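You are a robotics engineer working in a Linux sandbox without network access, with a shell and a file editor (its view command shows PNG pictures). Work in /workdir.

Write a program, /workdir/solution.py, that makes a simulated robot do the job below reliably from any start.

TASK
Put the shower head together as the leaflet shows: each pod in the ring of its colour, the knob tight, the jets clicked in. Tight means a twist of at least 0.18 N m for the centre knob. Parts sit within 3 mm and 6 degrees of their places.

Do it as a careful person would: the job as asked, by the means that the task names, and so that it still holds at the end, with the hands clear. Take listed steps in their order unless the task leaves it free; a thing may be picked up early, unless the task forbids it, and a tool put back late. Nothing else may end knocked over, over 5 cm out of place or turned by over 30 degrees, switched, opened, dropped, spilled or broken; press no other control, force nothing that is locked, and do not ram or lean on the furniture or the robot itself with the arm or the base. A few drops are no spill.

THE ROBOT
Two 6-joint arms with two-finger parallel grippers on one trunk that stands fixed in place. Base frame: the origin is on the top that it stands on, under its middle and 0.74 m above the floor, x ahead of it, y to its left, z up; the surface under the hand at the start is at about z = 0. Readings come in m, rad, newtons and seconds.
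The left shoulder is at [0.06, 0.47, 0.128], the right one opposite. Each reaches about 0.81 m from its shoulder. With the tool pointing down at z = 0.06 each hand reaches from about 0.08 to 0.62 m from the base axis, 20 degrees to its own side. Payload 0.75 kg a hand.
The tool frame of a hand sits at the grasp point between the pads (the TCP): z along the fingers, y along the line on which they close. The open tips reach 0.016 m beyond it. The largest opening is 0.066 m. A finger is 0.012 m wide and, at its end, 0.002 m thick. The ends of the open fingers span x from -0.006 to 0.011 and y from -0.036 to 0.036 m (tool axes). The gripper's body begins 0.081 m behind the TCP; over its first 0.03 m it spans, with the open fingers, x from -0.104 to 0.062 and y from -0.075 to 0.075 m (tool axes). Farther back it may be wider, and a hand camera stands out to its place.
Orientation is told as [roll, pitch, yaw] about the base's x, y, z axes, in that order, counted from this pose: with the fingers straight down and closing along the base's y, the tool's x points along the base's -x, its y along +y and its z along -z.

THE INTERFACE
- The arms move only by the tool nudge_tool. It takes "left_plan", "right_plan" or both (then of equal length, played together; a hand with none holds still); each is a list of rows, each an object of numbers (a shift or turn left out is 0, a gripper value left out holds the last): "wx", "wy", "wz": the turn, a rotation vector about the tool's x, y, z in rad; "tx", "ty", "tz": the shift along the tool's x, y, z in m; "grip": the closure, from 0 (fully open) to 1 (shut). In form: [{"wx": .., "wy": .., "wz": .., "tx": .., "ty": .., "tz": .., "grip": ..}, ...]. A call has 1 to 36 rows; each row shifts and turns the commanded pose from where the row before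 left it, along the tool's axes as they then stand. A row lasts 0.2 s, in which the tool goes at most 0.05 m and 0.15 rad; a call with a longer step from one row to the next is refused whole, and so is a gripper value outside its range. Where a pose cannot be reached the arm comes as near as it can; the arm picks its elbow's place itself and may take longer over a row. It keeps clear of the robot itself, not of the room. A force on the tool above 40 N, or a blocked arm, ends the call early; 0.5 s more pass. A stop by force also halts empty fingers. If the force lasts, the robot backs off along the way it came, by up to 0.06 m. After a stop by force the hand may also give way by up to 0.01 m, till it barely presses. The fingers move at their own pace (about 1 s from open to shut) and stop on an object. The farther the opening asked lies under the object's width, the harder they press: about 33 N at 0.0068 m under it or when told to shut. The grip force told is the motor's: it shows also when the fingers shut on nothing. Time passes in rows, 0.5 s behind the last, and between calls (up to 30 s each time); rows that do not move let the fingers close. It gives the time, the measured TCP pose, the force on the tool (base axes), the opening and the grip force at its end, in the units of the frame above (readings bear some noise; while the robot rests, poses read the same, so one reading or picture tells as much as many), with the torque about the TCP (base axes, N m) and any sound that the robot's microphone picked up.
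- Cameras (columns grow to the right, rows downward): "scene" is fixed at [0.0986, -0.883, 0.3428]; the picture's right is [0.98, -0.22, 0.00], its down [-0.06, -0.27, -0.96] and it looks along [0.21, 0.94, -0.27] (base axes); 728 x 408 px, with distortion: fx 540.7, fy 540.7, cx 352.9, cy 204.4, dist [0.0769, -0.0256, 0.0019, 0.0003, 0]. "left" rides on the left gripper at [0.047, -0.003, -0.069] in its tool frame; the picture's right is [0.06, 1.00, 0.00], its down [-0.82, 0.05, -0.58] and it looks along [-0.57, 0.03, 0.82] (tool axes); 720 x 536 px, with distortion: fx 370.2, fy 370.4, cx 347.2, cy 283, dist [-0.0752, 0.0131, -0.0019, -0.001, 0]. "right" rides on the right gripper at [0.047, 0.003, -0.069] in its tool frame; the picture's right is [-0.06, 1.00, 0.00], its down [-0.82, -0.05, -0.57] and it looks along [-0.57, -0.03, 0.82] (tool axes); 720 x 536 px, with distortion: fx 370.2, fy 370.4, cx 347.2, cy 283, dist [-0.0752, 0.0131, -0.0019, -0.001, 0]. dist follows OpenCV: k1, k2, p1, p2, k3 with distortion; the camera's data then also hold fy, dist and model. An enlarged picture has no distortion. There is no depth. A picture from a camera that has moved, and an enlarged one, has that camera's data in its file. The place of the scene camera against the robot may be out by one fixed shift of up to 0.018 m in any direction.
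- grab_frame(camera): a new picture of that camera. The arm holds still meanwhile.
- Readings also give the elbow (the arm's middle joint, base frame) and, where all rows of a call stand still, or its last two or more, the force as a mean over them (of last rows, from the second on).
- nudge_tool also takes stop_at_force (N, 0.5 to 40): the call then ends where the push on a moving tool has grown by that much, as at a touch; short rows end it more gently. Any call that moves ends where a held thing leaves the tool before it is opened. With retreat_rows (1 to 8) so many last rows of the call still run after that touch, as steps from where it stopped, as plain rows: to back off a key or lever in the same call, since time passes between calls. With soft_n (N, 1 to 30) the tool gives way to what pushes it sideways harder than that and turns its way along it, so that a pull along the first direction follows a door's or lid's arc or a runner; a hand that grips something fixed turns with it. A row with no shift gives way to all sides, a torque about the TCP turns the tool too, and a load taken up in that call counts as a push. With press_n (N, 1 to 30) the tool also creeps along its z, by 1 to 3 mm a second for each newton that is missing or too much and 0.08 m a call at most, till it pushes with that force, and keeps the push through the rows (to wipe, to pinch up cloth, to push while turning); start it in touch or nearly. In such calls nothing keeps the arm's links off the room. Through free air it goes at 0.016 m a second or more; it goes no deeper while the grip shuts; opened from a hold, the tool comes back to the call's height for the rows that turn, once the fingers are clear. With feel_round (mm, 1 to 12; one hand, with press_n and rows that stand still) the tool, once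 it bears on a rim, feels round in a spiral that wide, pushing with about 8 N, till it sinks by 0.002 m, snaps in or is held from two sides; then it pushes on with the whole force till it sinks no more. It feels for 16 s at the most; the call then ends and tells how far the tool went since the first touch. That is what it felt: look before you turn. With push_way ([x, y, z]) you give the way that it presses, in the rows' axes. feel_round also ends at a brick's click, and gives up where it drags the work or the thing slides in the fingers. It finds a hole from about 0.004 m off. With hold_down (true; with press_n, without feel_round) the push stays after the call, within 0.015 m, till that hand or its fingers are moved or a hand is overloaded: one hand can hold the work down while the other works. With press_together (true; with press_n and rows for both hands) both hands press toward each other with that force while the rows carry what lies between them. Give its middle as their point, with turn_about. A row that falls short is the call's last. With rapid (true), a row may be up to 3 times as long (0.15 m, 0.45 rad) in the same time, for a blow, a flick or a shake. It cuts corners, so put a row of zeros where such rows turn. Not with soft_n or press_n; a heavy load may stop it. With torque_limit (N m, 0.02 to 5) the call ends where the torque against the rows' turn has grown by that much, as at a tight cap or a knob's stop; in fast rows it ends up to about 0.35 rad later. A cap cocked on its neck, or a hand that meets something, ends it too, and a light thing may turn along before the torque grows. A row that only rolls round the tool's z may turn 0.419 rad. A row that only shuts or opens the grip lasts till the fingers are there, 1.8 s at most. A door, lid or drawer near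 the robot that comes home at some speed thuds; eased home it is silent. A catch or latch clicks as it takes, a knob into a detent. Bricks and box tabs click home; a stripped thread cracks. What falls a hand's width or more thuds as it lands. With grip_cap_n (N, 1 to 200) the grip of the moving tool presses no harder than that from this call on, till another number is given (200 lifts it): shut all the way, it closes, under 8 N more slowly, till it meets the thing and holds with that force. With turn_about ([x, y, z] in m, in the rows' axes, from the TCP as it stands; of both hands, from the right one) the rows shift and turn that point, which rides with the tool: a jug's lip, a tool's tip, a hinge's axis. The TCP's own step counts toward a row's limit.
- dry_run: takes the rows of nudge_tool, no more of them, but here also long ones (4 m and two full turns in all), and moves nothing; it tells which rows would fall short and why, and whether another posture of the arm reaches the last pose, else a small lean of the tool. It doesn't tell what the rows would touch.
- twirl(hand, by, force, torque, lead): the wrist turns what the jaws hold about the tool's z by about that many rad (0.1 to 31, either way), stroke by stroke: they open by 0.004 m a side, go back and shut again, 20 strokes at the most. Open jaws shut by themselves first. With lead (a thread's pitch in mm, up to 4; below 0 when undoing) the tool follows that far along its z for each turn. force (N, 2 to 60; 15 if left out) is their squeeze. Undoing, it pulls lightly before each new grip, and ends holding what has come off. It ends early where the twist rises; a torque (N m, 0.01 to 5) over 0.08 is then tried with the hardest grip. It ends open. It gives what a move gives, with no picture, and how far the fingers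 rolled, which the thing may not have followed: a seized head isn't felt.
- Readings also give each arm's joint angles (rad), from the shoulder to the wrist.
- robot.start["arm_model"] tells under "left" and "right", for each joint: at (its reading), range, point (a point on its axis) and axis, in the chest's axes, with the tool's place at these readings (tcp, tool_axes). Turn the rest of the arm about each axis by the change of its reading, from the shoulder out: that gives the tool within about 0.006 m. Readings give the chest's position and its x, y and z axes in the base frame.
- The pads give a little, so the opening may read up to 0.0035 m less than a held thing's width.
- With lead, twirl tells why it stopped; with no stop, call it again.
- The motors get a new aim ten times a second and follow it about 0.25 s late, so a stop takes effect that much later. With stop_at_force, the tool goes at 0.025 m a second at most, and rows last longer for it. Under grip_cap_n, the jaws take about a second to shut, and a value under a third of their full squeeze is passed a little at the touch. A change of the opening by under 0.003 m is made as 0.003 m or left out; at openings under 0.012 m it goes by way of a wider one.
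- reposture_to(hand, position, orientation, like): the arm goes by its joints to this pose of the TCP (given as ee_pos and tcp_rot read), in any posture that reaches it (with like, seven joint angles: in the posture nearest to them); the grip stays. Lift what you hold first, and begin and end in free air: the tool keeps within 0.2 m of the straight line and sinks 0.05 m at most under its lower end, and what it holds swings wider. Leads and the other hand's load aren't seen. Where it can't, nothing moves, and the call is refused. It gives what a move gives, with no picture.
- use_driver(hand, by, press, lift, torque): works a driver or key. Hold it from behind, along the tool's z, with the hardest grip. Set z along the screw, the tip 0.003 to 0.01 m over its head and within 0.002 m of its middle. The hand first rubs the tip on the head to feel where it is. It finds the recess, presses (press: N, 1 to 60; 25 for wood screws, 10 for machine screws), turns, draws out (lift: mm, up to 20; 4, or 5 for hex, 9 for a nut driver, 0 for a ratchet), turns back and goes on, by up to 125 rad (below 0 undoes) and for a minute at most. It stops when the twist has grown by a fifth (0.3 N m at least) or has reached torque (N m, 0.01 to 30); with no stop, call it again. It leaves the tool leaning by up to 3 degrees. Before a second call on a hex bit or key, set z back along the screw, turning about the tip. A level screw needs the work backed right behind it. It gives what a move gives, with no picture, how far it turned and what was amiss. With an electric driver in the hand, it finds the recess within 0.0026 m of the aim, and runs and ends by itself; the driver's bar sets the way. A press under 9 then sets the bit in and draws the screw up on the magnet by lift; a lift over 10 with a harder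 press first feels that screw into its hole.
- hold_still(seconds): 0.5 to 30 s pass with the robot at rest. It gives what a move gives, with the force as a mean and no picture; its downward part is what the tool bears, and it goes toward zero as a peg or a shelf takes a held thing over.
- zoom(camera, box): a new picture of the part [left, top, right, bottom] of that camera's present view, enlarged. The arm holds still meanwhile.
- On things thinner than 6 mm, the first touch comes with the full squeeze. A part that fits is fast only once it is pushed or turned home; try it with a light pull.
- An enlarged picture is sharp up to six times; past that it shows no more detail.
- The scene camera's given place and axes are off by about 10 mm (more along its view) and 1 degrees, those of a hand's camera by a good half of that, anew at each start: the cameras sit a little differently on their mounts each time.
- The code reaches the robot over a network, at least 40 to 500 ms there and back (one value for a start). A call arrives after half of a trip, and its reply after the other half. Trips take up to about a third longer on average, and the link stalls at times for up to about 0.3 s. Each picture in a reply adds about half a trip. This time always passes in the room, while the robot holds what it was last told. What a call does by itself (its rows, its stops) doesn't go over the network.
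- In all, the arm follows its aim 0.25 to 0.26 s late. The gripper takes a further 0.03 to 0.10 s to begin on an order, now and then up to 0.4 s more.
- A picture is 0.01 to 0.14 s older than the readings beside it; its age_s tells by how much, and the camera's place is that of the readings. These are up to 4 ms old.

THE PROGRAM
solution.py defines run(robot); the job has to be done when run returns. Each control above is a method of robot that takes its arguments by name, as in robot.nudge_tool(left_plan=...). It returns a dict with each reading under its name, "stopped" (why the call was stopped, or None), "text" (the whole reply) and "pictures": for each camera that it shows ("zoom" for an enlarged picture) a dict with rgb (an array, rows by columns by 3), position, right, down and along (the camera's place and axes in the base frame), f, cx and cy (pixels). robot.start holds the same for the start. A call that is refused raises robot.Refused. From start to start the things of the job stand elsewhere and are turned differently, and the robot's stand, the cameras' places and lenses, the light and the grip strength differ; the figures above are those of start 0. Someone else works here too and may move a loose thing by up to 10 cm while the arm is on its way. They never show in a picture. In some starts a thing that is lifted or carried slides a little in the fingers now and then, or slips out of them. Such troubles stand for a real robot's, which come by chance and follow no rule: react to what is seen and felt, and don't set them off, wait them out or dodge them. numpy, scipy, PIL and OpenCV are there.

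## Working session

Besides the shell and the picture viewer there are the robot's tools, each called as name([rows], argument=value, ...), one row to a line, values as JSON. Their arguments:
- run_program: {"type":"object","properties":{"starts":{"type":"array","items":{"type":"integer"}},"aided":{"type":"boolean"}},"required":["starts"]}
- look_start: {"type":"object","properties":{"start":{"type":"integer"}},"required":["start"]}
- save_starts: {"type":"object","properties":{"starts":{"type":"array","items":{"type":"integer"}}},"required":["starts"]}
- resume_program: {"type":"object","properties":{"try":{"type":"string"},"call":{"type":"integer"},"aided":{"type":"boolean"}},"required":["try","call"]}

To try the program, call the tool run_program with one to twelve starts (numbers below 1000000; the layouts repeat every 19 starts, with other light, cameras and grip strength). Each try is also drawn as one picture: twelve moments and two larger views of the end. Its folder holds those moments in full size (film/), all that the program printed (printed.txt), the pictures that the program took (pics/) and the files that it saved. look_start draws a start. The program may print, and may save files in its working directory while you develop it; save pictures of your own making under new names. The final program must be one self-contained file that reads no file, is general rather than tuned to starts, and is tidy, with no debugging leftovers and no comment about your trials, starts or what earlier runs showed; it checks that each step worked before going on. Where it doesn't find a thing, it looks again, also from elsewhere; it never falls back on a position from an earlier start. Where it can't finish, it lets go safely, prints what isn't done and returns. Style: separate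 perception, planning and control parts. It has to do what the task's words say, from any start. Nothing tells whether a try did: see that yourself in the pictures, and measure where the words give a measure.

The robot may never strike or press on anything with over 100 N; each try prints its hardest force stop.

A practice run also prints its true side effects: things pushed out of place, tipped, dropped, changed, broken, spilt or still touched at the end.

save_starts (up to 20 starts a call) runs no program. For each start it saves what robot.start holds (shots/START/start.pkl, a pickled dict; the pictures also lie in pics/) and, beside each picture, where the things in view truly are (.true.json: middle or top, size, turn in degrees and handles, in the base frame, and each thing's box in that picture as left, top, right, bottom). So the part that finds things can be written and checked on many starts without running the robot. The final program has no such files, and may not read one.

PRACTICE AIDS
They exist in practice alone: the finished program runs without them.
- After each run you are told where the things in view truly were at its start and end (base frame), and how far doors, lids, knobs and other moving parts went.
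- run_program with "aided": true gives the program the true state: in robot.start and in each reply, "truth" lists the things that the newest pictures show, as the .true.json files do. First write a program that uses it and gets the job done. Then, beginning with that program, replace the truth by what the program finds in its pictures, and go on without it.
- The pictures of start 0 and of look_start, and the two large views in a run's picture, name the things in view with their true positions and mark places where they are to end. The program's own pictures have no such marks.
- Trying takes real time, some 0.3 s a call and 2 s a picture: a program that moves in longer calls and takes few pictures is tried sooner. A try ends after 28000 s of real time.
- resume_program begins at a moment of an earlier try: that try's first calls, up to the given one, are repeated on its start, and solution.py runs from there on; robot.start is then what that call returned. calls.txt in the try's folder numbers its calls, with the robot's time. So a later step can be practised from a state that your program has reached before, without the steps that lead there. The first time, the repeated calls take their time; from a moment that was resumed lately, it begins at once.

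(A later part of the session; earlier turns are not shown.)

```bash
cd /workdir; ls; ls runs | tail -20; wc -l src/*.py exp/*.py; for s in 0 1 3 5 9 11; do echo == $s; grep EXP runs/017_start$s/printed.txt | cut -c1-220; done | head -300
```

```text
build.py
exp
mkexp.py
pics
runs
shots
solution.py
src
src_bak_016
start0
v
008_start4
009_start4
010_start4
011_start4
012_start0
012_start4
012_start7
013_start4
013_start7
014_start4
014_start7
015_start4
015_start7
016_start4
017_start0
017_start1
017_start11
017_start3
017_start5
017_start9
   156 src/a_geometry.py
   152 src/b_shapes.py
   365 src/c_sight.py
    62 src/d_calib.py
   196 src/e_search.py
   143 src/f_scene.py
   309 src/g_plan.py
   216 src/h_arm.py
   530 src/i_job.py
    90 exp/base.py
    29 exp/cal.py
    55 exp/dbg.py
    53 exp/dev.py
    12 exp/ds.py
    19 exp/e1.py
    32 exp/e2.py
    39 exp/e3.py
    78 exp/e4.py
    27 exp/e5.py
    29 exp/e6.py
    21 exp/e7.py
    45 exp/e8.py
    59 exp/e9.py
    15 exp/experiment.py
    17 exp/hand_set.py
    33 exp/k1.py
    31 exp/kin.py
    35 exp/m1.py
    16 exp/mont.py
    54 exp/plate.py
    52 exp/rz.py
    15 exp/t1.py
    20 exp/t10.py
    14 exp/t11.py
     5 exp/t12.py
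    37 exp/t13.py
    15 exp/t14.py
    17 exp/t15.py
    22 exp/t16.py
    15 exp/t17.py
    11 exp/t18.py
     7 exp/t19.py
    15 exp/t2.py
    18 exp/t20.py
    23 exp/t21.py
     4 exp/t22.py
    24 exp/t23.py
     8 exp/t24.py
    16 exp/t25.py
    13 exp/t3.py
    28 exp/t4.py
    17 exp/t5.py
    34 exp/t6.py
    18 exp/t7.py
    19 exp/t8.py
     9 exp/t9.py
  3394 total
== 0
[458 p126]    EXP start [0. 0. 0.] roll -2.599/-2.599 [1.9, 0.7, 14.0] [-0.14, 0.1, 0.03] gap 28.4 32.8
[459 p126]    EXP stroke [-0.38 -0.09 -0.86] roll 2.600/2.601 [2.3, 1.2, 3.7] [-0.18, 0.13, 0.03] gap 28.1 33.3
[461 p126]    EXP back [-1.09  0.11 -5.6 ] roll -2.596/-2.599 [-0.1, -0.1, 1.2] [-0.04, 0.05, -0.02] gap 36.3 0.0
[463 p126]    EXP stroke [-0.49 -1.11 -6.51] roll 2.595/2.601 [2.1, 1.1, 10.0] [-0.08, 0.29, 0.05] gap 28.4 33.2
[465 p126]    EXP back [-0.98 -0.29 -7.39] roll -2.594/-2.599 [0.2, 1.5, 1.7] [-0.03, 0.05, -0.03] gap 35.6 0.0
[467 p126]    EXP stroke [-0.77 -1.8  -8.28] roll 2.597/2.601 [-2.1, -2.3, 0.0] [0.13, 0.01, 0.07] gap 28.7 33.1
[469 p126]    EXP back [-0.69 -0.7  -7.6 ] roll -2.594/-2.599 [-1.6, -2.8, 0.7] [0.04, -0.06, -0.01] gap 35.6 0.1
[471 p126]    EXP stroke [-0.78 -1.3  -8.49] roll 2.598/2.601 [-0.8, -0.8, -0.5] [-0.01, 0.04, 0.05] gap 28.7 32.9
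[473 p126]    EXP back [-1.38 -0.3  -6.79] roll -2.597/-2.599 [-0.3, 0.6, 0.2] [-0.05, 0.02, 0.01] gap 35.6 0.0
[475 p126]    EXP stroke [-0.78 -0.39 -7.38] roll 2.594/2.601 [0.0, -0.3, 0.0] [-0.06, 0.03, 0.05] gap 28.7 33.0
[477 p126]    EXP back [-1.98 -0.5  -8.79] roll -2.594/-2.599 [-2.8, -2.9, -0.7] [0.04, -0.09, -0.01] gap 35.6 0.0
[479 p126]    EXP stroke [-0.79 -0.59 -9.19] roll 2.598/2.601 [-1.3, -1.9, 0.3] [0.04, -0.17, 0.04] gap 28.7 33.7
[481 p126]    EXP back [-1.08 -0.7  -8.9 ] roll -2.594/-2.599 [-0.1, -0.5, 0.1] [-0.06, 0.08, 0.01] gap 35.6 0.1
[484 p126]    EXP stroke [-0.98 -1.51 -9.8 ] roll 2.594/2.601 [0.1, -0.4, 4.1] [-0.05, 0.29, 0.03] gap 28.7 32.8
[486 p126]    EXP back [-1.18 -0.2  -8.7 ] roll -2.595/-2.599 [-1.1, -1.5, -0.3] [0.03, 0.04, -0.02] gap 35.6 0.2
[488 p126]    EXP STOP [-1.08 -0.39 -8.99] roll -1.344/-1.344 [1.3, 2.2, 1.2] [-0.08, 0.05, -0.13] gap 28.4 32.5
[492 p126]    EXP regrip [-0.4   0.52 -7.39] roll -1.000/-0.985 [0.8, 0.0, 0.6] [0.08, 0.01, 0.0] gap 28.7 33.1
[493 p126]    EXP step [-0.7   0.51 -7.3 ] roll -0.989/-0.965 [-1.1, -0.7, -0.4] [0.17, -0.11, 0.08] gap 28.7 33.0
[494 p126]    EXP step [-0.59  0.52 -7.29] roll -0.970/-0.945 [-1.2, -1.5, -1.0] [0.15, -0.09, 0.12] gap 28.7 33.2
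[495 p126]    EXP step [-0.39  0.62 -7.28] roll -0.956/-0.925 [2.7, 2.8, 0.0] [-0.17, 0.23, 0.13] gap 28.7 33.0
[496 p126]    EXP step [-0.4   0.51 -7.3 ] roll -0.930/-0.905 [0.0, -0.9, 0.5] [0.14, -0.02, 0.13] gap 28.7 33.8
[497 p126]    EXP step [-0.3   0.62 -7.29] roll -0.920/-0.885 [1.6, 3.3, 0.7] [-0.19, 0.28, 0.2] gap 28.7 33.1
[498 p126]    EXP step [-0.39  0.11 -7.18] roll -0.899/-0.865 [2.4, 1.0, -0.3] [-0.09, 0.06, 0.18] gap 28.7 33.0
[499 p126]    EXP step [-0.08  0.43 -7.26] roll -0.880/-0.845 [2.7, 2.2, 0.1] [-0.13, 0.18, 0.22] gap 28.7 33.2
[500 p126]    EXP step [ 0.01  0.53 -7.26] roll -0.856/-0.825 [3.3, 2.9, 0.8] [-0.2, 0.28, 0.22] gap 28.7 32.8
[501 p126]    EXP step [-0.08  0.33 -7.26] roll -0.835/-0.805 [-0.9, -1.4, -0.1] [0.1, 0.04, 0.21] gap 28.7 32.7
[502 p126]    EXP step [ 0.01  0.33 -7.16] roll -0.821/-0.785 [3.5, 2.9, -0.1] [-0.18, 0.31, 0.21] gap 28.7 33.2
[503 p126]    EXP step [ 0.21  0.12 -7.18] roll -0.800/-0.765 [1.8, 1.6, -0.7] [-0.11, -0.09, 0.3] gap 28.7 32.7
[504 p126]    EXP step [ 0.21  0.12 -7.17] roll -0.780/-0.745 [-0.5, -0.6, 0.0] [0.13, -0.05, 0.27] gap 28.7 33.2
[505 p126]    EXP step [ 0.1   0.12 -7.18] roll -0.760/-0.725 [-0.3, -1.5, -0.4] [0.12, -0.03, 0.3] gap 28.7 32.9
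[506 p126]    EXP step [ 0.2   0.22 -7.18] roll -0.748/-0.705 [2.5, 1.5, 0.7] [-0.13, 0.23, 0.33] gap 28.7 33.0
[507 p126]    EXP step [-0.28  0.02 -6.57] roll -0.721/-0.685 [2.1, 1.2, 0.2] [-0.17, 0.13, 0.3] gap 28.7 33.6
[508 p126]    EXP step [-0.28  0.02 -6.56] roll -0.668/-0.625 [1.7, 0.6, -0.2] [-0.14, 0.08, 0.41] gap 28.7 33.3
[509 p126]    EXP step [-0.2   0.92 -6.7 ] roll -0.609/-0.565 [4.3, 2.3, -0.4] [-0.1, -0.01, 0.35] gap 28.7 32.9
[510 p126]    EXP step [-0.3   0.92 -6.69] roll -0.546/-0.505 [0.0, 0.3, -0.7] [0.04, -0.05, 0.3] gap 28.7 32.5
[511 p126]    EXP step [-0.3   0.93 -6.69] roll -0.478/-0.445 [1.7, 1.5, -0.7] [0.01, -0.1, 0.24] gap 28.4 33.4
[512 p126]    EXP step [-0.3   0.92 -6.69] roll -0.417/-0.385 [1.2, 1.2, 0.6] [-0.02, -0.06, 0.27] gap 28.1 33.4
[513 p126]    EXP step [-0.3   0.92 -6.69] roll -0.367/-0.325 [0.6, 0.3, -0.5] [0.0, -0.04, 0.4] gap 28.1 32.9
[514 p126]    EXP step [-0.3   0.83 -6.67] roll -0.308/-0.265 [-0.3, -1.2, -0.3] [0.04, -0.09, 0.47] gap 28.1 33.0
[515 p126]    EXP step [-0.2   0.82 -6.69] roll -0.260/-0.205 [1.2, 1.0, -0.4] [0.0, -0.03, 0.51] gap 28.1 33.3
[516 p126]    EXP step [-0.09  0.73 -6.66] roll -0.198/-0.145 [-0.2, -1.5, 0.2] [0.06, -0.07, 0.56] gap 28.1 33.2
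[517 p126]    EXP step [-0.1   0.62 -6.69] roll -0.145/-0.085 [-0.3, -1.3, 0.1] [0.03, -0.09, 0.56] gap 28.1 33.3
[518 p126]    EXP step [ 0.    0.52 -6.68] roll -0.084/-0.025 [1.5, -1.0, 0.2] [0.05, -0.03, 0.64] gap 28.4 32.7
[519 p126]    EXP step [ 0.11  0.43 -6.66] roll -0.020/0.035 [2.7, 1.0, -0.7] [-0.02, 0.0, 0.55] gap 28.4 33.2
[520 p126]    EXP step [ 0.4   0.43 -6.58] roll 0.045/0.095 [4.7, 3.3, -0.5] [-0.06, 0.01, 0.47] gap 28.7 32.8
[521 p126]    EXP step [ 0.5   0.33 -6.57] roll 0.112/0.155 [4.5, 3.3, 0.1] [0.0, 0.01, 0.42] gap 28.7 33.2
[522 p126]    EXP step [ 0.5   0.23 -6.57] roll 0.176/0.215 [1.2, -0.8, 0.0] [0.06, -0.09, 0.36] gap 28.7 32.7
== 1
[513 p137]    EXP start [0. 0. 0.] roll -2.594/-2.599 [0.5, -0.6, 3.1] [-0.01, 0.08, -0.03] gap 28.5 28.4
[514 p137]    EXP stroke [-0.88  0.61 -1.19] roll 2.599/2.601 [0.6, -0.1, 2.8] [-0.1, 0.04, 0.0] gap 28.2 27.5
[516 p137]    EXP back [-1.46 -0.24 -6.28] roll -2.595/-2.599 [-0.1, -1.3, -0.2] [-0.02, 0.02, -0.03] gap 36.3 0.0
[518 p137]    EXP stroke [-0.95 -0.25 -6.99] roll 2.593/2.601 [-3.9, -4.6, -0.1] [0.0, -0.11, 0.08] gap 28.2 28.4
[520 p137]    EXP back [-1.05  0.06 -6.97] roll -2.595/-2.599 [-0.5, -1.4, 0.3] [0.03, -0.02, 0.0] gap 36.0 0.1
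[522 p137]    EXP stroke [-1.25 -0.33 -8.08] roll 2.598/2.601 [1.0, 0.0, 9.6] [-0.06, 0.1, 0.06] gap 28.2 28.3
[524 p137]    EXP back [-1.35 -0.53 -7.88] roll -2.597/-2.599 [-0.5, 0.0, 0.1] [0.0, -0.06, -0.01] gap 36.0 0.1
[526 p137]    EXP stroke [-0.34 -0.44 -7.87] roll 2.594/2.601 [-1.0, -2.2, 0.0] [0.04, -0.11, 0.02] gap 28.2 27.9
[528 p137]    EXP back [-0.64  0.06 -8.08] roll -2.591/-2.599 [1.8, 1.7, 0.2] [-0.07, 0.03, -0.04] gap 36.3 0.1
[530 p137]    EXP stroke [-1.15 -0.33 -8.07] roll 2.594/2.601 [-0.6, -1.0, 0.0] [0.0, -0.1, 0.04] gap 28.5 27.6
[532 p137]    EXP back [-1.26 -0.44 -6.98] roll -2.594/-2.599 [-3.4, -4.0, -0.9] [0.07, -0.07, 0.02] gap 36.3 0.1
[534 p137]    EXP stroke [-0.75 -0.05 -7.89] roll 2.595/2.601 [2.3, 1.2, 6.0] [-0.03, 0.27, 0.05] gap 28.8 27.5
[536 p137]    EXP back [-0.84 -0.04 -8.78] roll -2.593/-2.599 [1.9, 2.2, 0.9] [-0.09, 0.06, -0.03] gap 35.7 0.1
[539 p137]    EXP stroke [-0.73 -0.13 -8.87] roll 2.591/2.601 [-0.4, 1.5, -0.3] [-0.03, -0.05, 0.07] gap 28.8 28.1
[541 p137]    EXP back [-1.35 -0.72 -8.97] roll -2.590/-2.599 [-2.8, -2.9, -0.3] [0.07, -0.05, 0.02] gap 36.0 0.2
[543 p137]    EXP STOP [-1.35 -0.92 -9.18] roll -1.203/-1.203 [-1.2, -0.5, 0.1] [0.02, -0.12, -0.16] gap 28.8 28.1
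[547 p137]    EXP regrip [-0.74  0.17 -7.45] roll -1.007/-0.989 [-1.4, -2.0, -0.9] [0.1, -0.13, 0.0] gap 28.2 28.1
[548 p137]    EXP step [-0.74  0.06 -7.26] roll -0.992/-0.969 [-1.1, -2.2, 0.4] [0.02, -0.1, 0.09] gap 28.2 27.9
[549 p137]    EXP step [-0.44  0.35 -7.27] roll -0.978/-0.949 [1.7, 1.9, -0.1] [-0.05, 0.09, 0.14] gap 28.2 28.2
[550 p137]    EXP step [-0.66 -0.25 -6.79] roll -0.955/-0.929 [-2.8, -2.4, 0.9] [0.06, -0.11, 0.17] gap 28.2 27.4
[551 p137]    EXP step [-0.55  0.15 -6.38] roll -0.936/-0.909 [-1.5, -1.2, -0.8] [0.07, -0.08, 0.17] gap 28.2 27.8
[552 p137]    EXP step [-0.66  0.14 -6.29] roll -0.918/-0.889 [-2.2, -2.1, -0.7] [0.12, -0.14, 0.21] gap 28.2 27.7
[553 p137]    EXP step [-0.35  0.44 -6.28] roll -0.898/-0.869 [0.5, 0.5, -0.1] [0.0, 0.01, 0.16] gap 28.2 28.1
[554 p137]    EXP step [-0.55  0.44 -6.28] roll -0.881/-0.849 [-1.6, -2.6, -0.5] [0.09, -0.14, 0.23] gap 28.2 28.1
[555 p137]    EXP step [-0.65  0.34 -6.18] roll -0.865/-0.829 [-2.2, -1.3, -0.6] [0.08, -0.15, 0.27] gap 28.2 28.0
[556 p137]    EXP step [-0.86  0.35 -6.08] roll -0.843/-0.809 [-1.3, -2.6, -0.3] [0.08, -0.13, 0.27] gap 28.2 28.0
[557 p137]    EXP step [-0.96  0.54 -6.09] roll -0.821/-0.789 [-2.2, -2.4, 0.1] [0.09, -0.15, 0.25] gap 28.2 28.2
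[558 p137]    EXP step [-0.44  1.24 -6.28] roll -0.808/-0.769 [-0.9, -1.6, 0.9] [0.11, -0.1, 0.3] gap 28.2 27.8
[559 p137]    EXP step [-0.54  1.13 -6.28] roll -0.786/-0.749 [-1.9, -1.6, -0.6] [0.15, -0.13, 0.29] gap 28.2 28.3
[560 p137]    EXP step [-0.55  1.04 -6.28] roll -0.768/-0.729 [-1.5, -1.1, 0.8] [0.11, -0.1, 0.27] gap 28.2 28.1
[561 p137]    EXP step [-0.65  0.94 -6.18] roll -0.750/-0.709 [-2.0, -1.1, -0.4] [0.09, -0.14, 0.29] gap 28.2 27.6
[562 p137]    EXP step [-0.75  0.84 -6.18] roll -0.731/-0.689 [-1.7, -1.1, -0.3] [0.08, -0.14, 0.31] gap 28.2 28.3
[563 p137]    EXP step [-0.74  1.04 -6.37] roll -0.670/-0.629 [-0.1, 0.2, 0.4] [0.11, -0.04, 0.38] gap 28.2 28.2
[564 p137]    EXP step [-0.75  0.74 -6.39] roll -0.612/-0.569 [-0.3, -0.7, -0.5] [0.07, -0.1, 0.42] gap 28.2 28.1
[565 p137]    EXP step [-1.67  0.15 -6.  ] roll -0.559/-0.509 [-2.6, -4.4, -0.2] [-0.01, -0.2, 0.47] gap 28.2 28.5
[566 p137]    EXP step [-1.47  0.24 -6.  ] roll -0.498/-0.449 [1.2, 0.4, 1.7] [-0.09, 0.03, 0.44] gap 28.2 27.6
[567 p137]    EXP step [-0.87 -0.16 -5.8 ] roll -0.435/-0.389 [1.5, 1.8, 2.4] [-0.1, 0.06, 0.44] gap 28.5 28.2
[568 p137]    EXP step [-0.57 -0.36 -5.5 ] roll -0.379/-0.329 [1.5, 0.0, 1.8] [-0.19, 0.03, 0.42] gap 28.8 27.8
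[569 p137]    EXP step [-0.47 -0.86 -5.19] roll -0.315/-0.269 [1.6, -0.8, 2.4] [-0.12, 0.09, 0.34] gap 28.5 27.8
[570 p137]    EXP step [-0.88 -1.25 -4.89] roll -0.244/-0.209 [-0.1, -2.5, 3.2] [-0.2, 0.06, 0.22] gap 28.2 28.1
[571 p137]    EXP step [-1.09 -1.65 -4.29] roll -0.187/-0.149 [-1.3, -3.7, 3.8] [-0.1, 0.09, 0.25] gap 27.9 28.3
[572 p137]    EXP step [-1.19 -1.26 -3.8 ] roll -0.133/-0.089 [-2.3, -4.1, 2.7] [-0.07, 0.08, 0.37] gap 27.9 27.5
[573 p137]    EXP step [-1.4  -1.36 -3.01] roll -0.073/-0.029 [-0.2, -2.8, 3.8] [-0.14, 0.18, 0.4] gap 27.9 28.5
[574 p137]    EXP step [-1.6  -1.25 -1.87] roll 0.002/0.031 [-3.4, -6.2, 2.9] [-0.02, 0.11, 0.18] gap 27.3 28.2
[575 p137]    EXP step [-1.71 -0.38  0.21] roll 0.075/0.091 [-1.8, -3.6, -1.7] [-0.18, 0.01, -0.02] gap 26.1 27.6
[576 p137]    EXP step [-2.31 -0.38  0.12] roll 0.127/0.151 [-6.2, -4.7, 4.4] [-0.05, 0.01, 0.08] gap 25.5 28.1
[577 p137]    EXP step [-3.02 -0.07  0.32] roll 0.181/0.211 [-5.9, -6.4, 4.5] [-0.09, 0.0, 0.13] gap 25.2 28.2
== 3
[474 p131]    EXP start [0. 0. 0.] roll -2.599/-2.600 [3.6, 5.7, 1.2] [-0.05, 0.08, 0.01] gap 28.7 33.0
[475 p131]    EXP stroke [-0.53 -0.22 -1.8 ] roll 2.594/2.600 [5.3, 6.0, 2.8] [-0.14, 0.19, 0.01] gap 28.7 33.3
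[477 p131]    EXP back [-0.22  0.18  2.89] roll -2.598/-2.600 [2.6, 2.8, 0.9] [-0.08, 0.03, -0.01] gap 35.7 0.1
[479 p131]    EXP stroke [-0.42 -0.32  4.79] roll 2.597/2.600 [-3.1, -3.6, -3.4] [0.02, -0.09, 0.04] gap 28.7 33.7
[481 p131]    EXP back [0.07 0.48 2.69] roll -2.593/-2.600 [4.3, 5.2, 1.2] [-0.06, 0.07, -0.03] gap 35.7 0.1
[483 p131]    EXP stroke [-1.23 -0.72  5.19] roll 2.594/2.600 [-2.5, -3.8, -4.2] [-0.04, -0.04, 0.05] gap 28.7 33.2
[485 p131]    EXP back [-0.03 -0.22  3.49] roll -2.596/-2.600 [-1.2, -2.1, -1.6] [0.09, -0.08, -0.03] gap 35.7 0.1
[487 p131]    EXP stroke [-1.03 -0.02  5.4 ] roll 2.594/2.600 [-0.1, -0.3, -3.3] [-0.06, -0.01, 0.08] gap 28.7 32.9
[489 p131]    EXP back [0.08 0.18 4.09] roll -2.593/-2.600 [3.6, 4.5, 0.3] [-0.06, 0.08, -0.03] gap 35.7 0.1
[491 p131]    EXP stroke [-0.33  0.08  3.11] roll 2.593/2.600 [4.8, 5.9, 4.7] [-0.06, 0.28, 0.04] gap 27.3 32.6
[493 p131]    EXP back [ 0.26 -0.62 -0.11] roll -2.594/-2.600 [0.7, 1.1, -0.2] [0.08, -0.04, 0.0] gap 36.5 0.0
[495 p131]    EXP stroke [-0.43 -0.02  3.89] roll 2.596/2.600 [3.2, 4.7, -0.9] [-0.1, 0.06, 0.04] gap 27.3 33.1
[497 p131]    EXP back [-0.72 -0.02  5.69] roll -2.595/-2.600 [-3.1, -3.0, -2.6] [0.1, -0.09, 0.0] gap 36.2 0.2
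[500 p131]    EXP stroke [0.28 0.08 9.89] roll 2.593/2.600 [0.4, 1.5, 0.5] [0.0, 0.04, -0.01] gap 0.0 23.6
[502 p131]    EXP back [0.38 0.38 9.49] roll -2.593/-2.600 [1.6, 1.5, -0.4] [0.0, 0.05, -0.01] gap 36.0 0.1
[505 p131]    EXP stroke [0.88 0.48 9.38] roll 2.593/2.600 [3.5, 3.6, 1.7] [-0.06, 0.07, 0.03] gap 0.0 25.5
[507 p131]    EXP back [0.38 0.38 8.79] roll -2.593/-2.600 [0.7, 1.0, 0.7] [0.01, 0.04, 0.01] gap 36.0 0.0
[510 p131]    EXP stroke [0.47 0.08 7.8 ] roll 2.588/2.600 [3.2, 4.3, 0.5] [-0.09, 0.05, -0.01] gap 0.0 25.3
[512 p131]    EXP back [1.08 0.28 8.68] roll -2.593/-2.600 [2.9, 4.7, 1.1] [-0.09, 0.06, -0.01] gap 36.0 0.0
[515 p131]    EXP stroke [ 0.57 -0.32 10.38] roll 2.593/2.600 [1.9, 1.4, 0.2] [-0.08, 0.09, 0.01] gap 0.0 25.8
[517 p131]    EXP back [0.47 0.08 8.49] roll -2.595/-2.600 [1.9, 1.9, 0.2] [0.0, 0.04, -0.03] gap 36.0 0.0
[520 p131]    EXP stroke [ 0.57 -0.32  5.88] roll 2.591/2.600 [-1.5, -2.2, -0.5] [0.05, -0.03, 0.02] gap 0.0 25.8
[522 p131]    EXP back [ 0.67 -0.22  8.39] roll -2.600/-2.600 [1.4, 1.7, 0.6] [-0.03, 0.01, 0.02] gap 36.0 0.0
[525 p131]    EXP stroke [ 0.58 -0.02 10.09] roll 2.591/2.600 [3.3, 3.1, -0.1] [-0.08, 0.04, 0.03] gap 0.0 25.7
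[527 p131]    EXP back [ 0.97 -0.12 11.77] roll -2.603/-2.600 [-2.0, -1.4, -0.9] [0.01, -0.07, 0.0] gap 36.0 0.1
[532 p131]    EXP regrip [ 1.28 -0.02 10.28] roll -1.003/-0.999 [-0.6, -1.0, -0.3] [0.0, -0.04, 0.03] gap 0.0 26.2
[533 p131]    EXP step [ 1.28 -0.02 10.28] roll -0.988/-0.979 [-2.1, -2.1, -1.2] [0.02, -0.08, 0.0] gap 0.0 25.7
< truncated lines 215-253 >
...-7.23] roll -2.593/-2.600 [-2.4, -2.6, -0.9] [0.01, -0.06, 0.01] gap 36.4 0.1
[419 p115]    EXP stroke [-0.5  -1.2  -7.23] roll 2.597/2.600 [-2.6, -2.9, -0.4] [0.05, 0.07, 0.04] gap 28.4 28.6
[421 p115]    EXP back [-0.1  -1.2  -6.83] roll -2.592/-2.600 [-0.3, 0.1, 0.5] [-0.01, 0.05, -0.06] gap 35.5 0.0
[423 p115]    EXP stroke [ 0.4  -0.4  -7.42] roll 2.594/2.600 [1.4, 0.6, -0.5] [-0.01, 0.04, 0.05] gap 28.6 27.8
[425 p115]    EXP back [-0.4  -1.   -8.43] roll -2.594/-2.600 [-1.9, -2.9, -0.1] [0.09, -0.08, -0.05] gap 35.6 0.0
[427 p115]    EXP stroke [ 0.5  -0.2  -7.32] roll 2.592/2.600 [0.6, 0.1, 0.5] [-0.07, -0.08, 0.03] gap 28.6 27.9
[429 p115]    EXP back [-0.4  -0.7  -7.73] roll -2.598/-2.600 [-1.1, 0.0, -0.6] [-0.01, -0.04, 0.03] gap 35.6 0.0
[431 p115]    EXP STOP [-0.4   1.5  -7.72] roll -1.508/-1.508 [0.3, 1.6, -1.6] [-0.01, 0.04, -0.12] gap 28.8 27.9
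[435 p115]    EXP regrip [ 0.2   2.1  -5.81] roll -1.001/-0.987 [0.7, 0.1, 0.1] [0.04, -0.06, 0.01] gap 28.8 28.6
[436 p115]    EXP step [ 0.2   2.1  -5.81] roll -0.992/-0.967 [-0.1, 1.0, 0.3] [0.01, -0.04, 0.04] gap 28.8 28.1
[437 p115]    EXP step [ 0.2   2.1  -5.21] roll -0.974/-0.947 [-0.3, -2.4, 0.5] [-0.01, -0.08, 0.16] gap 28.8 28.0
[438 p115]    EXP step [ 0.2   2.1  -5.21] roll -0.959/-0.927 [2.2, 0.8, -0.2] [-0.04, -0.04, 0.15] gap 28.8 28.2
[439 p115]    EXP step [ 0.3   2.1  -5.21] roll -0.937/-0.907 [2.7, 1.6, -0.5] [0.0, -0.04, 0.16] gap 28.8 28.1
[440 p115]    EXP step [ 0.3   2.1  -5.21] roll -0.916/-0.887 [2.4, 1.8, -0.2] [-0.02, -0.04, 0.2] gap 28.8 27.7
[441 p115]    EXP step [ 0.3   2.1  -5.21] roll -0.897/-0.867 [2.5, 1.5, -0.1] [0.0, -0.1, 0.19] gap 28.8 28.2
[442 p115]    EXP step [ 0.4   2.1  -5.21] roll -0.877/-0.847 [1.5, 1.4, -0.9] [-0.05, -0.03, 0.21] gap 28.8 27.8
[443 p115]    EXP step [ 0.4   2.1  -5.21] roll -0.860/-0.827 [1.6, 1.0, -1.0] [0.01, -0.03, 0.22] gap 28.8 28.1
[444 p115]    EXP step [ 0.4   2.1  -5.21] roll -0.837/-0.807 [1.4, 1.7, -0.4] [-0.03, -0.06, 0.23] gap 28.8 28.0
[445 p115]    EXP step [ 0.4   2.1  -5.21] roll -0.821/-0.787 [1.6, 1.6, 0.1] [-0.04, -0.02, 0.25] gap 28.8 28.5
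[446 p115]    EXP step [ 0.4   2.1  -5.21] roll -0.800/-0.767 [1.1, 1.0, -0.2] [-0.03, -0.04, 0.26] gap 28.8 27.9
[447 p115]    EXP step [ 0.5   2.1  -5.21] roll -0.783/-0.747 [2.6, 1.7, 0.0] [0.01, -0.01, 0.27] gap 28.8 28.4
[448 p115]    EXP step [ 0.5   2.1  -5.21] roll -0.760/-0.727 [1.9, 1.2, -0.3] [0.0, -0.05, 0.31] gap 28.8 28.5
[449 p115]    EXP step [ 0.5   2.1  -5.21] roll -0.748/-0.707 [1.7, 0.5, -0.1] [-0.07, -0.02, 0.29] gap 28.8 28.1
[450 p115]    EXP step [ 0.5   2.1  -5.21] roll -0.727/-0.687 [1.6, 2.2, 0.3] [-0.07, 0.03, 0.37] gap 28.8 27.9
[451 p115]    EXP step [ 0.5   2.1  -5.21] roll -0.659/-0.627 [1.4, 1.0, -0.8] [-0.01, 0.01, 0.31] gap 29.0 28.0
[452 p115]    EXP step [ 0.6   2.1  -5.21] roll -0.598/-0.567 [2.4, 1.6, -0.7] [-0.01, 0.06, 0.27] gap 29.0 28.1
[453 p115]    EXP step [ 0.7   2.1  -5.21] roll -0.533/-0.507 [2.0, 1.5, -0.2] [-0.01, 0.03, 0.21] gap 28.6 28.2
[454 p115]    EXP step [ 0.9   1.8  -5.21] roll -0.469/-0.447 [2.5, 0.9, -0.2] [-0.05, 0.07, 0.11] gap 28.4 27.9
[455 p115]    EXP step [ 1.    1.7  -5.11] roll -0.422/-0.387 [3.6, 2.0, -0.9] [-0.03, 0.04, 0.25] gap 28.3 28.1
[456 p115]    EXP step [ 1.    1.7  -5.11] roll -0.366/-0.327 [3.3, 1.5, 0.3] [-0.1, -0.09, 0.36] gap 28.3 28.6
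[457 p115]    EXP step [ 1.    1.7  -5.11] roll -0.315/-0.267 [1.2, 0.3, 0.4] [-0.12, -0.11, 0.4] gap 28.3 28.4
[458 p115]    EXP step [ 1.    1.7  -5.11] roll -0.257/-0.207 [1.8, 0.2, -0.4] [-0.08, -0.05, 0.46] gap 28.3 28.2
[459 p115]    EXP step [ 1.    1.6  -5.11] roll -0.195/-0.147 [0.6, -1.6, 0.3] [0.04, 0.04, 0.51] gap 28.3 28.3
[460 p115]    EXP step [ 1.    1.3  -5.11] roll -0.138/-0.087 [1.4, -0.6, 1.3] [-0.06, -0.03, 0.54] gap 28.4 27.7
[461 p115]    EXP step [ 0.6   1.1  -5.12] roll -0.073/-0.027 [1.4, -0.5, 0.8] [-0.05, -0.03, 0.48] gap 28.6 28.1
[462 p115]    EXP step [ 0.4   0.8  -5.12] roll -0.009/0.033 [1.0, 0.2, 2.0] [-0.09, 0.2, 0.44] gap 28.8 28.1
[463 p115]    EXP step [ 0.4   0.8  -5.01] roll 0.055/0.093 [1.3, -0.6, 2.0] [-0.14, 0.11, 0.3] gap 28.6 27.5
[464 p115]    EXP step [-0.1   0.1  -4.72] roll 0.124/0.153 [-1.4, -3.5, 1.2] [-0.07, 0.12, 0.21] gap 28.3 28.3
[465 p115]    EXP step [-0.6  -0.   -4.63] roll 0.176/0.213 [-3.2, -3.8, 1.9] [-0.01, 0.12, 0.34] gap 28.1 28.0
== 9
[469 p141]    EXP start [0. 0. 0.] roll -2.597/-2.600 [1.8, 2.3, 13.1] [-0.32, 0.12, 0.02] gap 28.6 33.4
[470 p141]    EXP stroke [-0.   -0.19 -0.68] roll 2.594/2.600 [0.2, 0.9, 3.2] [-0.23, -0.12, 0.05] gap 28.6 32.7
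[472 p141]    EXP back [-0.68 -1.31 -5.33] roll -2.595/-2.600 [-0.8, 0.4, 0.2] [-0.04, 0.07, -0.02] gap 35.6 0.1
[474 p141]    EXP stroke [-0.08 -1.   -6.  ] roll 2.594/2.600 [-2.3, -4.1, 0.6] [0.15, -0.25, 0.05] gap 28.6 33.4
[476 p141]    EXP back [-1.17 -1.82 -6.69] roll -2.593/-2.600 [-4.8, -5.3, -1.0] [0.1, -0.04, 0.0] gap 35.6 0.1
[478 p141]    EXP stroke [ 0.54 -1.41 -6.74] roll 2.592/2.600 [-1.4, -1.0, 0.0] [0.02, -0.13, 0.01] gap 28.9 32.5
[480 p141]    EXP back [-0.26 -1.71 -9.14] roll -2.594/-2.600 [1.6, 1.6, 0.3] [-0.1, 0.04, 0.0] gap 35.9 0.0
[482 p141]    EXP stroke [-0.27 -1.61 -9.09] roll 2.594/2.600 [-3.8, -4.9, 0.2] [0.12, -0.23, 0.02] gap 28.9 32.5
[484 p141]    EXP back [-1.2  -0.7  -9.37] roll -2.596/-2.600 [2.4, 3.3, 0.8] [-0.1, 0.09, 0.03] gap 35.9 0.0
[486 p141]    EXP stroke [-0.48 -0.81 -9.56] roll 2.595/2.600 [1.8, 1.6, -0.7] [0.05, 0.02, 0.0] gap 28.9 33.3
[488 p141]    EXP back [-0.89 -0.6  -9.57] roll -2.589/-2.600 [1.6, 2.8, 1.5] [-0.1, 0.08, -0.03] gap 35.9 0.0
[490 p141]    EXP stroke [-0.39 -0.6  -9.45] roll 2.596/2.600 [0.1, -0.7, 0.3] [0.09, -0.13, 0.04] gap 28.6 32.9
[492 p141]    EXP back [-1.28 -1.32 -9.12] roll -2.598/-2.600 [-2.3, -3.8, -0.9] [0.06, -0.07, -0.04] gap 35.6 0.0
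[495 p141]    EXP stroke [-0.77 -1.62 -9.9 ] roll 2.593/2.600 [2.0, 0.9, 5.1] [-0.03, -0.13, 0.03] gap 28.6 32.5
[497 p141]    EXP back [-0.67 -1.32 -9.62] roll -2.598/-2.600 [3.4, 2.0, 2.4] [-0.06, 0.08, 0.04] gap 36.5 0.2
[499 p141]    EXP STOP [-0.99 -0.72 -9.28] roll -1.301/-1.301 [0.5, 0.9, -0.9] [0.03, 0.0, -0.16] gap 28.1 33.4
[503 p141]    EXP regrip [-0.8   0.09 -8.55] roll -1.010/-0.992 [2.6, 2.4, -0.9] [-0.09, 0.06, 0.02] gap 28.9 32.6
[504 p141]    EXP step [-0.5  -0.11 -7.97] roll -0.996/-0.972 [-0.4, -0.4, -0.1] [-0.07, 0.03, 0.08] gap 28.9 33.4
[505 p141]    EXP step [-0.1  -0.   -8.04] roll -0.984/-0.952 [2.4, 3.5, 0.2] [-0.1, 0.05, 0.14] gap 28.9 32.9
[506 p141]    EXP step [-0.11  0.1  -7.93] roll -0.963/-0.932 [-1.5, -1.8, -0.2] [0.13, -0.15, 0.18] gap 28.9 32.5
[507 p141]    EXP step [-0.2   0.09 -7.85] roll -0.945/-0.912 [-2.6, -2.4, 1.0] [0.13, -0.13, 0.16] gap 28.9 32.9
[508 p141]    EXP step [-0.01  0.21 -7.82] roll -0.927/-0.892 [1.5, 2.5, 1.1] [-0.1, 0.08, 0.16] gap 28.9 33.5
[509 p141]    EXP step [-0.1   0.1  -7.82] roll -0.909/-0.872 [-2.6, -3.0, -0.2] [0.12, -0.18, 0.23] gap 28.9 32.5
[510 p141]    EXP step [-0.2  -0.   -7.83] roll -0.884/-0.852 [0.2, 0.0, -0.7] [0.09, -0.07, 0.25] gap 28.9 32.8
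[511 p141]    EXP step [-0.2  -0.   -7.85] roll -0.869/-0.832 [0.6, -0.3, 0.0] [0.06, -0.07, 0.28] gap 28.9 33.4
[512 p141]    EXP step [-0.21  0.01 -7.84] roll -0.845/-0.812 [0.8, -0.5, 0.1] [0.03, -0.06, 0.23] gap 28.9 32.7
[513 p141]    EXP step [-0.3  -0.   -7.73] roll -0.832/-0.792 [-2.4, -1.7, 0.0] [0.14, -0.11, 0.23] gap 28.9 33.3
[514 p141]    EXP step [-0.3  -0.   -7.74] roll -0.809/-0.772 [-0.6, 0.0, 1.3] [0.06, -0.09, 0.29] gap 28.9 33.2
[515 p141]    EXP step [-0.31  0.01 -7.74] roll -0.789/-0.752 [0.0, -0.3, 0.3] [0.04, -0.12, 0.29] gap 28.9 32.9
[516 p141]    EXP step [-0.3  -0.   -7.75] roll -0.771/-0.732 [0.1, 0.5, 0.2] [0.06, -0.06, 0.3] gap 28.9 32.5
[517 p141]    EXP step [-0.41 -0.   -7.76] roll -0.753/-0.712 [1.3, 0.7, -0.1] [-0.03, -0.03, 0.35] gap 28.9 33.1
[518 p141]    EXP step [-0.3  -0.   -7.73] roll -0.736/-0.692 [0.8, 0.0, -0.8] [0.04, -0.08, 0.32] gap 28.9 32.9
[519 p141]    EXP step [-0.41  0.   -7.74] roll -0.680/-0.632 [0.2, 1.2, 0.2] [0.05, -0.07, 0.43] gap 28.9 32.9
[520 p141]    EXP step [-0.4  -0.   -7.74] roll -0.623/-0.572 [0.3, 0.9, 0.0] [0.06, -0.06, 0.37] gap 28.9 33.7
[521 p141]    EXP step [-0.3  -0.   -7.75] roll -0.551/-0.512 [-1.9, -1.8, 0.0] [0.09, -0.16, 0.35] gap 28.6 32.6
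[522 p141]    EXP step [-0.31  0.   -7.74] roll -0.487/-0.452 [1.2, 1.3, 0.0] [0.06, -0.09, 0.28] gap 28.4 32.8
[523 p141]    EXP step [-0.21  0.1  -7.44] roll -0.428/-0.392 [-1.7, -1.5, 0.0] [0.09, -0.12, 0.25] gap 28.1 32.8
[524 p141]    EXP step [-0.3  -0.29 -7.34] roll -0.377/-0.332 [-2.1, -1.7, 0.0] [0.05, -0.1, 0.42] gap 28.1 32.7
[525 p141]    EXP step [-0.3  -0.3  -7.36] roll -0.328/-0.272 [-0.6, -2.2, 0.0] [0.04, -0.1, 0.51] gap 28.1 34.1
[526 p141]    EXP step [-0.2  -0.3  -7.35] roll -0.269/-0.212 [-0.9, -0.7, -0.5] [0.03, -0.07, 0.55] gap 28.1 33.1
[527 p141]    EXP step [-0.2  -0.3  -7.15] roll -0.212/-0.152 [-1.1, -1.9, 0.4] [-0.01, -0.06, 0.53] gap 28.1 32.8
[528 p141]    EXP step [-0.11 -0.19 -7.55] roll -0.149/-0.092 [-0.7, -2.3, 0.9] [0.11, -0.08, 0.57] gap 28.1 33.3
[529 p141]    EXP step [-0.4  -0.69 -7.57] roll -0.089/-0.032 [-1.2, -3.2, 0.1] [0.08, -0.17, 0.57] gap 28.4 33.0
[530 p141]    EXP step [-0.4  -0.8  -7.27] roll -0.028/0.028 [2.7, 1.1, 0.8] [-0.05, 0.07, 0.61] gap 28.6 33.1
[531 p141]    EXP step [-0.69 -1.11 -7.28] roll 0.032/0.088 [-0.5, -0.6, -0.3] [-0.24, 0.03, 0.5] gap 28.6 33.1
[532 p141]    EXP step [-0.68 -1.11 -7.28] roll 0.100/0.148 [-0.4, -2.1, 0.7] [-0.06, 0.04, 0.35] gap 28.4 32.9
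[533 p141]    EXP step [-0.99 -1.11 -7.19] roll 0.145/0.208 [-1.1, -3.3, 1.3] [-0.02, 0.08, 0.7] gap 28.4 32.9
== 11
[488 p129]    EXP start [0. 0. 0.] roll -2.600/-2.599 [-0.6, 0.3, 6.9] [-0.14, 0.12, 0.01] gap 28.1 32.1
[489 p129]    EXP stroke [-1.07  1.   -0.95] roll 2.594/2.601 [1.8, 1.2, 8.6] [-0.05, 0.2, 0.04] gap 28.1 32.0
[491 p129]    EXP back [-1.68 -0.58 -3.17] roll -2.599/-2.599 [-1.7, -2.7, -1.1] [0.04, -0.05, 0.0] gap 36.1 0.0
[493 p129]    EXP stroke [-1.07 -1.15 -4.35] roll 2.594/2.601 [-2.7, -2.9, 0.3] [0.16, 0.03, 0.03] gap 28.0 32.0
[495 p129]    EXP back [-0.98 -1.07 -4.59] roll -2.591/-2.599 [-0.5, -0.3, 1.8] [-0.01, 0.03, -0.01] gap 36.0 0.1
[497 p129]    EXP stroke [-1.27 -0.76 -5.06] roll 2.594/2.601 [0.3, -0.2, 1.9] [0.12, 0.01, 0.06] gap 28.0 31.6
[499 p129]    EXP back [-0.96 -0.86 -6.67] roll -2.594/-2.599 [1.6, 1.9, 1.6] [-0.1, 0.03, 0.03] gap 36.0 0.1
[501 p129]    EXP stroke [-1.76 -1.23 -8.04] roll 2.600/2.601 [0.8, -0.4, 3.7] [0.13, 0.19, 0.02] gap 28.1 31.9
[503 p129]    EXP back [-1.77 -1.84 -7.77] roll -2.594/-2.599 [-2.9, -3.2, -0.6] [0.06, -0.07, 0.02] gap 36.1 0.1
[505 p129]    EXP stroke [-1.65 -1.24 -8.35] roll 2.593/2.601 [-0.2, -0.2, 3.6] [0.05, 0.04, 0.01] gap 28.3 32.2
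[507 p129]    EXP back [-1.77 -1.44 -7.05] roll -2.594/-2.599 [0.2, -0.6, 0.2] [-0.03, 0.03, -0.04] gap 36.3 0.0
[509 p129]    EXP stroke [-2.05 -0.53 -7.82] roll 2.591/2.601 [1.8, 2.3, 0.2] [0.0, 0.21, 0.03] gap 28.4 32.2
[511 p129]    EXP back [-1.26 -1.14 -7.76] roll -2.594/-2.599 [-1.1, -0.5, -0.5] [-0.03, -0.02, -0.01] gap 36.4 0.0
[514 p129]    EXP stroke [-1.85 -0.24 -7.93] roll 2.592/2.601 [-1.7, -2.7, 0.3] [0.14, -0.16, 0.03] gap 28.6 31.7
[516 p129]    EXP back [-1.36 -0.85 -8.27] roll -2.596/-2.599 [1.4, 1.6, 1.3] [-0.09, 0.03, -0.03] gap 35.6 0.1
[518 p129]    EXP STOP [-1.56 -1.33 -8.25] roll -1.349/-1.349 [-0.9, 0.8, -1.9] [0.08, -0.11, -0.11] gap 28.8 31.7
[522 p129]    EXP regrip [-0.86  0.24 -5.86] roll -1.000/-0.988 [0.1, -0.3, -0.1] [0.04, -0.1, -0.03] gap 28.0 32.3
[523 p129]    EXP step [-1.05  0.45 -5.83] roll -0.994/-0.968 [0.8, 0.5, -0.2] [0.02, -0.12, 0.12] gap 28.0 31.9
[524 p129]    EXP step [-1.05  0.33 -5.85] roll -0.975/-0.948 [-0.4, 1.0, -0.1] [0.05, -0.06, 0.17] gap 28.0 32.0
[525 p129]    EXP step [-1.06  0.24 -5.85] roll -0.956/-0.928 [-0.2, -0.3, -0.2] [0.08, -0.06, 0.15] gap 28.0 32.0
[526 p129]    EXP step [-1.06  0.23 -5.86] roll -0.937/-0.908 [0.0, -0.1, 0.5] [0.1, -0.09, 0.19] gap 28.0 32.1
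[527 p129]    EXP step [-1.06  0.14 -5.85] roll -0.920/-0.888 [0.0, -0.2, 0.5] [0.06, -0.1, 0.22] gap 28.0 32.0
[528 p129]    EXP step [-1.06  0.03 -5.86] roll -0.897/-0.868 [0.2, -0.6, -1.0] [0.06, -0.1, 0.21] gap 28.0 31.7
[529 p129]    EXP step [-1.16 -0.06 -5.85] roll -0.880/-0.848 [0.2, -0.9, 0.4] [0.06, -0.08, 0.27] gap 28.0 31.8
[530 p129]    EXP step [-1.16 -0.27 -5.98] roll -0.855/-0.828 [0.7, -0.9, 0.3] [0.1, 0.01, 0.22] gap 28.0 32.3
[531 p129]    EXP step [-1.27 -0.67 -5.89] roll -0.839/-0.808 [0.2, -0.4, 0.0] [0.15, -0.04, 0.24] gap 28.0 32.0
[532 p129]    EXP step [-1.48 -0.96 -5.48] roll -0.820/-0.788 [-2.7, -1.5, -0.1] [0.06, -0.06, 0.3] gap 28.0 31.7
[533 p129]    EXP step [-1.68 -0.77 -5.49] roll -0.800/-0.768 [-2.1, -1.9, -0.5] [0.11, -0.13, 0.25] gap 28.0 32.3
[534 p129]    EXP step [-1.28 -0.58 -5.51] roll -0.777/-0.748 [1.0, 2.3, 0.1] [-0.17, 0.08, 0.32] gap 28.0 31.7
[535 p129]    EXP step [-1.68 -0.86 -4.97] roll -0.770/-0.728 [-1.6, -3.0, 0.8] [-0.03, -0.19, 0.35] gap 28.0 31.9
[536 p129]    EXP step [-1.17 -0.58 -4.99] roll -0.744/-0.708 [-1.6, -1.2, 0.5] [0.1, -0.09, 0.38] gap 28.0 32.3
[537 p129]    EXP step [-1.18 -0.58 -4.7 ] roll -0.726/-0.688 [-2.8, -3.3, 0.4] [0.06, -0.1, 0.35] gap 28.0 31.4
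[538 p129]    EXP step [-1.18 -0.57 -4.69] roll -0.670/-0.628 [1.5, 0.5, 0.3] [-0.16, -0.03, 0.43] gap 28.0 32.0
[539 p129]    EXP step [-1.18 -0.47 -4.68] roll -0.619/-0.568 [0.7, 0.4, -0.3] [-0.16, -0.03, 0.48] gap 28.0 32.5
[540 p129]    EXP step [-1.17 -0.28 -4.68] roll -0.558/-0.508 [1.6, -0.2, -0.3] [-0.09, 0.0, 0.51] gap 28.0 32.2
[541 p129]    EXP step [-1.27 -0.27 -4.66] roll -0.502/-0.448 [-0.2, -1.0, -1.0] [-0.15, -0.02, 0.57] gap 28.1 32.4
[542 p129]    EXP step [-1.28 -0.28 -4.69] roll -0.439/-0.388 [-0.3, -0.6, 0.8] [0.04, -0.06, 0.55] gap 28.3 32.4
[543 p129]    EXP step [-1.28 -0.28 -4.7 ] roll -0.383/-0.328 [-0.3, -1.5, 0.0] [0.0, -0.01, 0.52] gap 28.6 31.6
[544 p129]    EXP step [-1.28 -0.86 -4.47] roll -0.312/-0.268 [0.2, -0.4, 0.2] [-0.06, 0.02, 0.48] gap 28.6 31.9
[545 p129]    EXP step [-1.39 -1.46 -4.27] roll -0.238/-0.208 [-0.5, -2.0, -0.1] [-0.12, 0.09, 0.23] gap 28.4 32.1
[546 p129]    EXP step [-2.   -2.04 -4.36] roll -0.182/-0.148 [-5.0, -6.8, 1.0] [0.04, 0.07, 0.3] gap 28.0 31.5
[547 p129]    EXP step [-2.31 -2.25 -4.17] roll -0.128/-0.088 [-2.7, -3.6, 3.2] [-0.11, 0.19, 0.38] gap 27.9 32.3
[548 p129]    EXP step [-2.82 -2.25 -3.99] roll -0.072/-0.028 [-4.1, -6.0, 4.5] [-0.11, 0.19, 0.5] gap 27.9 32.2
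[549 p129]    EXP step [-2.91 -2.34 -3.96] roll -0.002/0.032 [-3.2, -2.6, 4.2] [-0.24, 0.08, 0.2] gap 28.0 31.5
[550 p129]    EXP step [-2.   -1.65 -3.96] roll 0.058/0.092 [-1.7, -0.7, -0.3] [-0.11, 0.16, 0.29] gap 28.0 31.5
[551 p129]    EXP step [-1.7  -0.98 -2.79] roll 0.110/0.152 [-4.2, -4.3, -5.0] [-0.02, -0.05, 0.39] gap 27.9 31.7
[552 p129]    EXP step [-1.7  -0.58 -2.79] roll 0.170/0.212 [-2.9, -3.3, 1.8] [-0.05, -0.01, 0.42] gap 27.9 32.0
```

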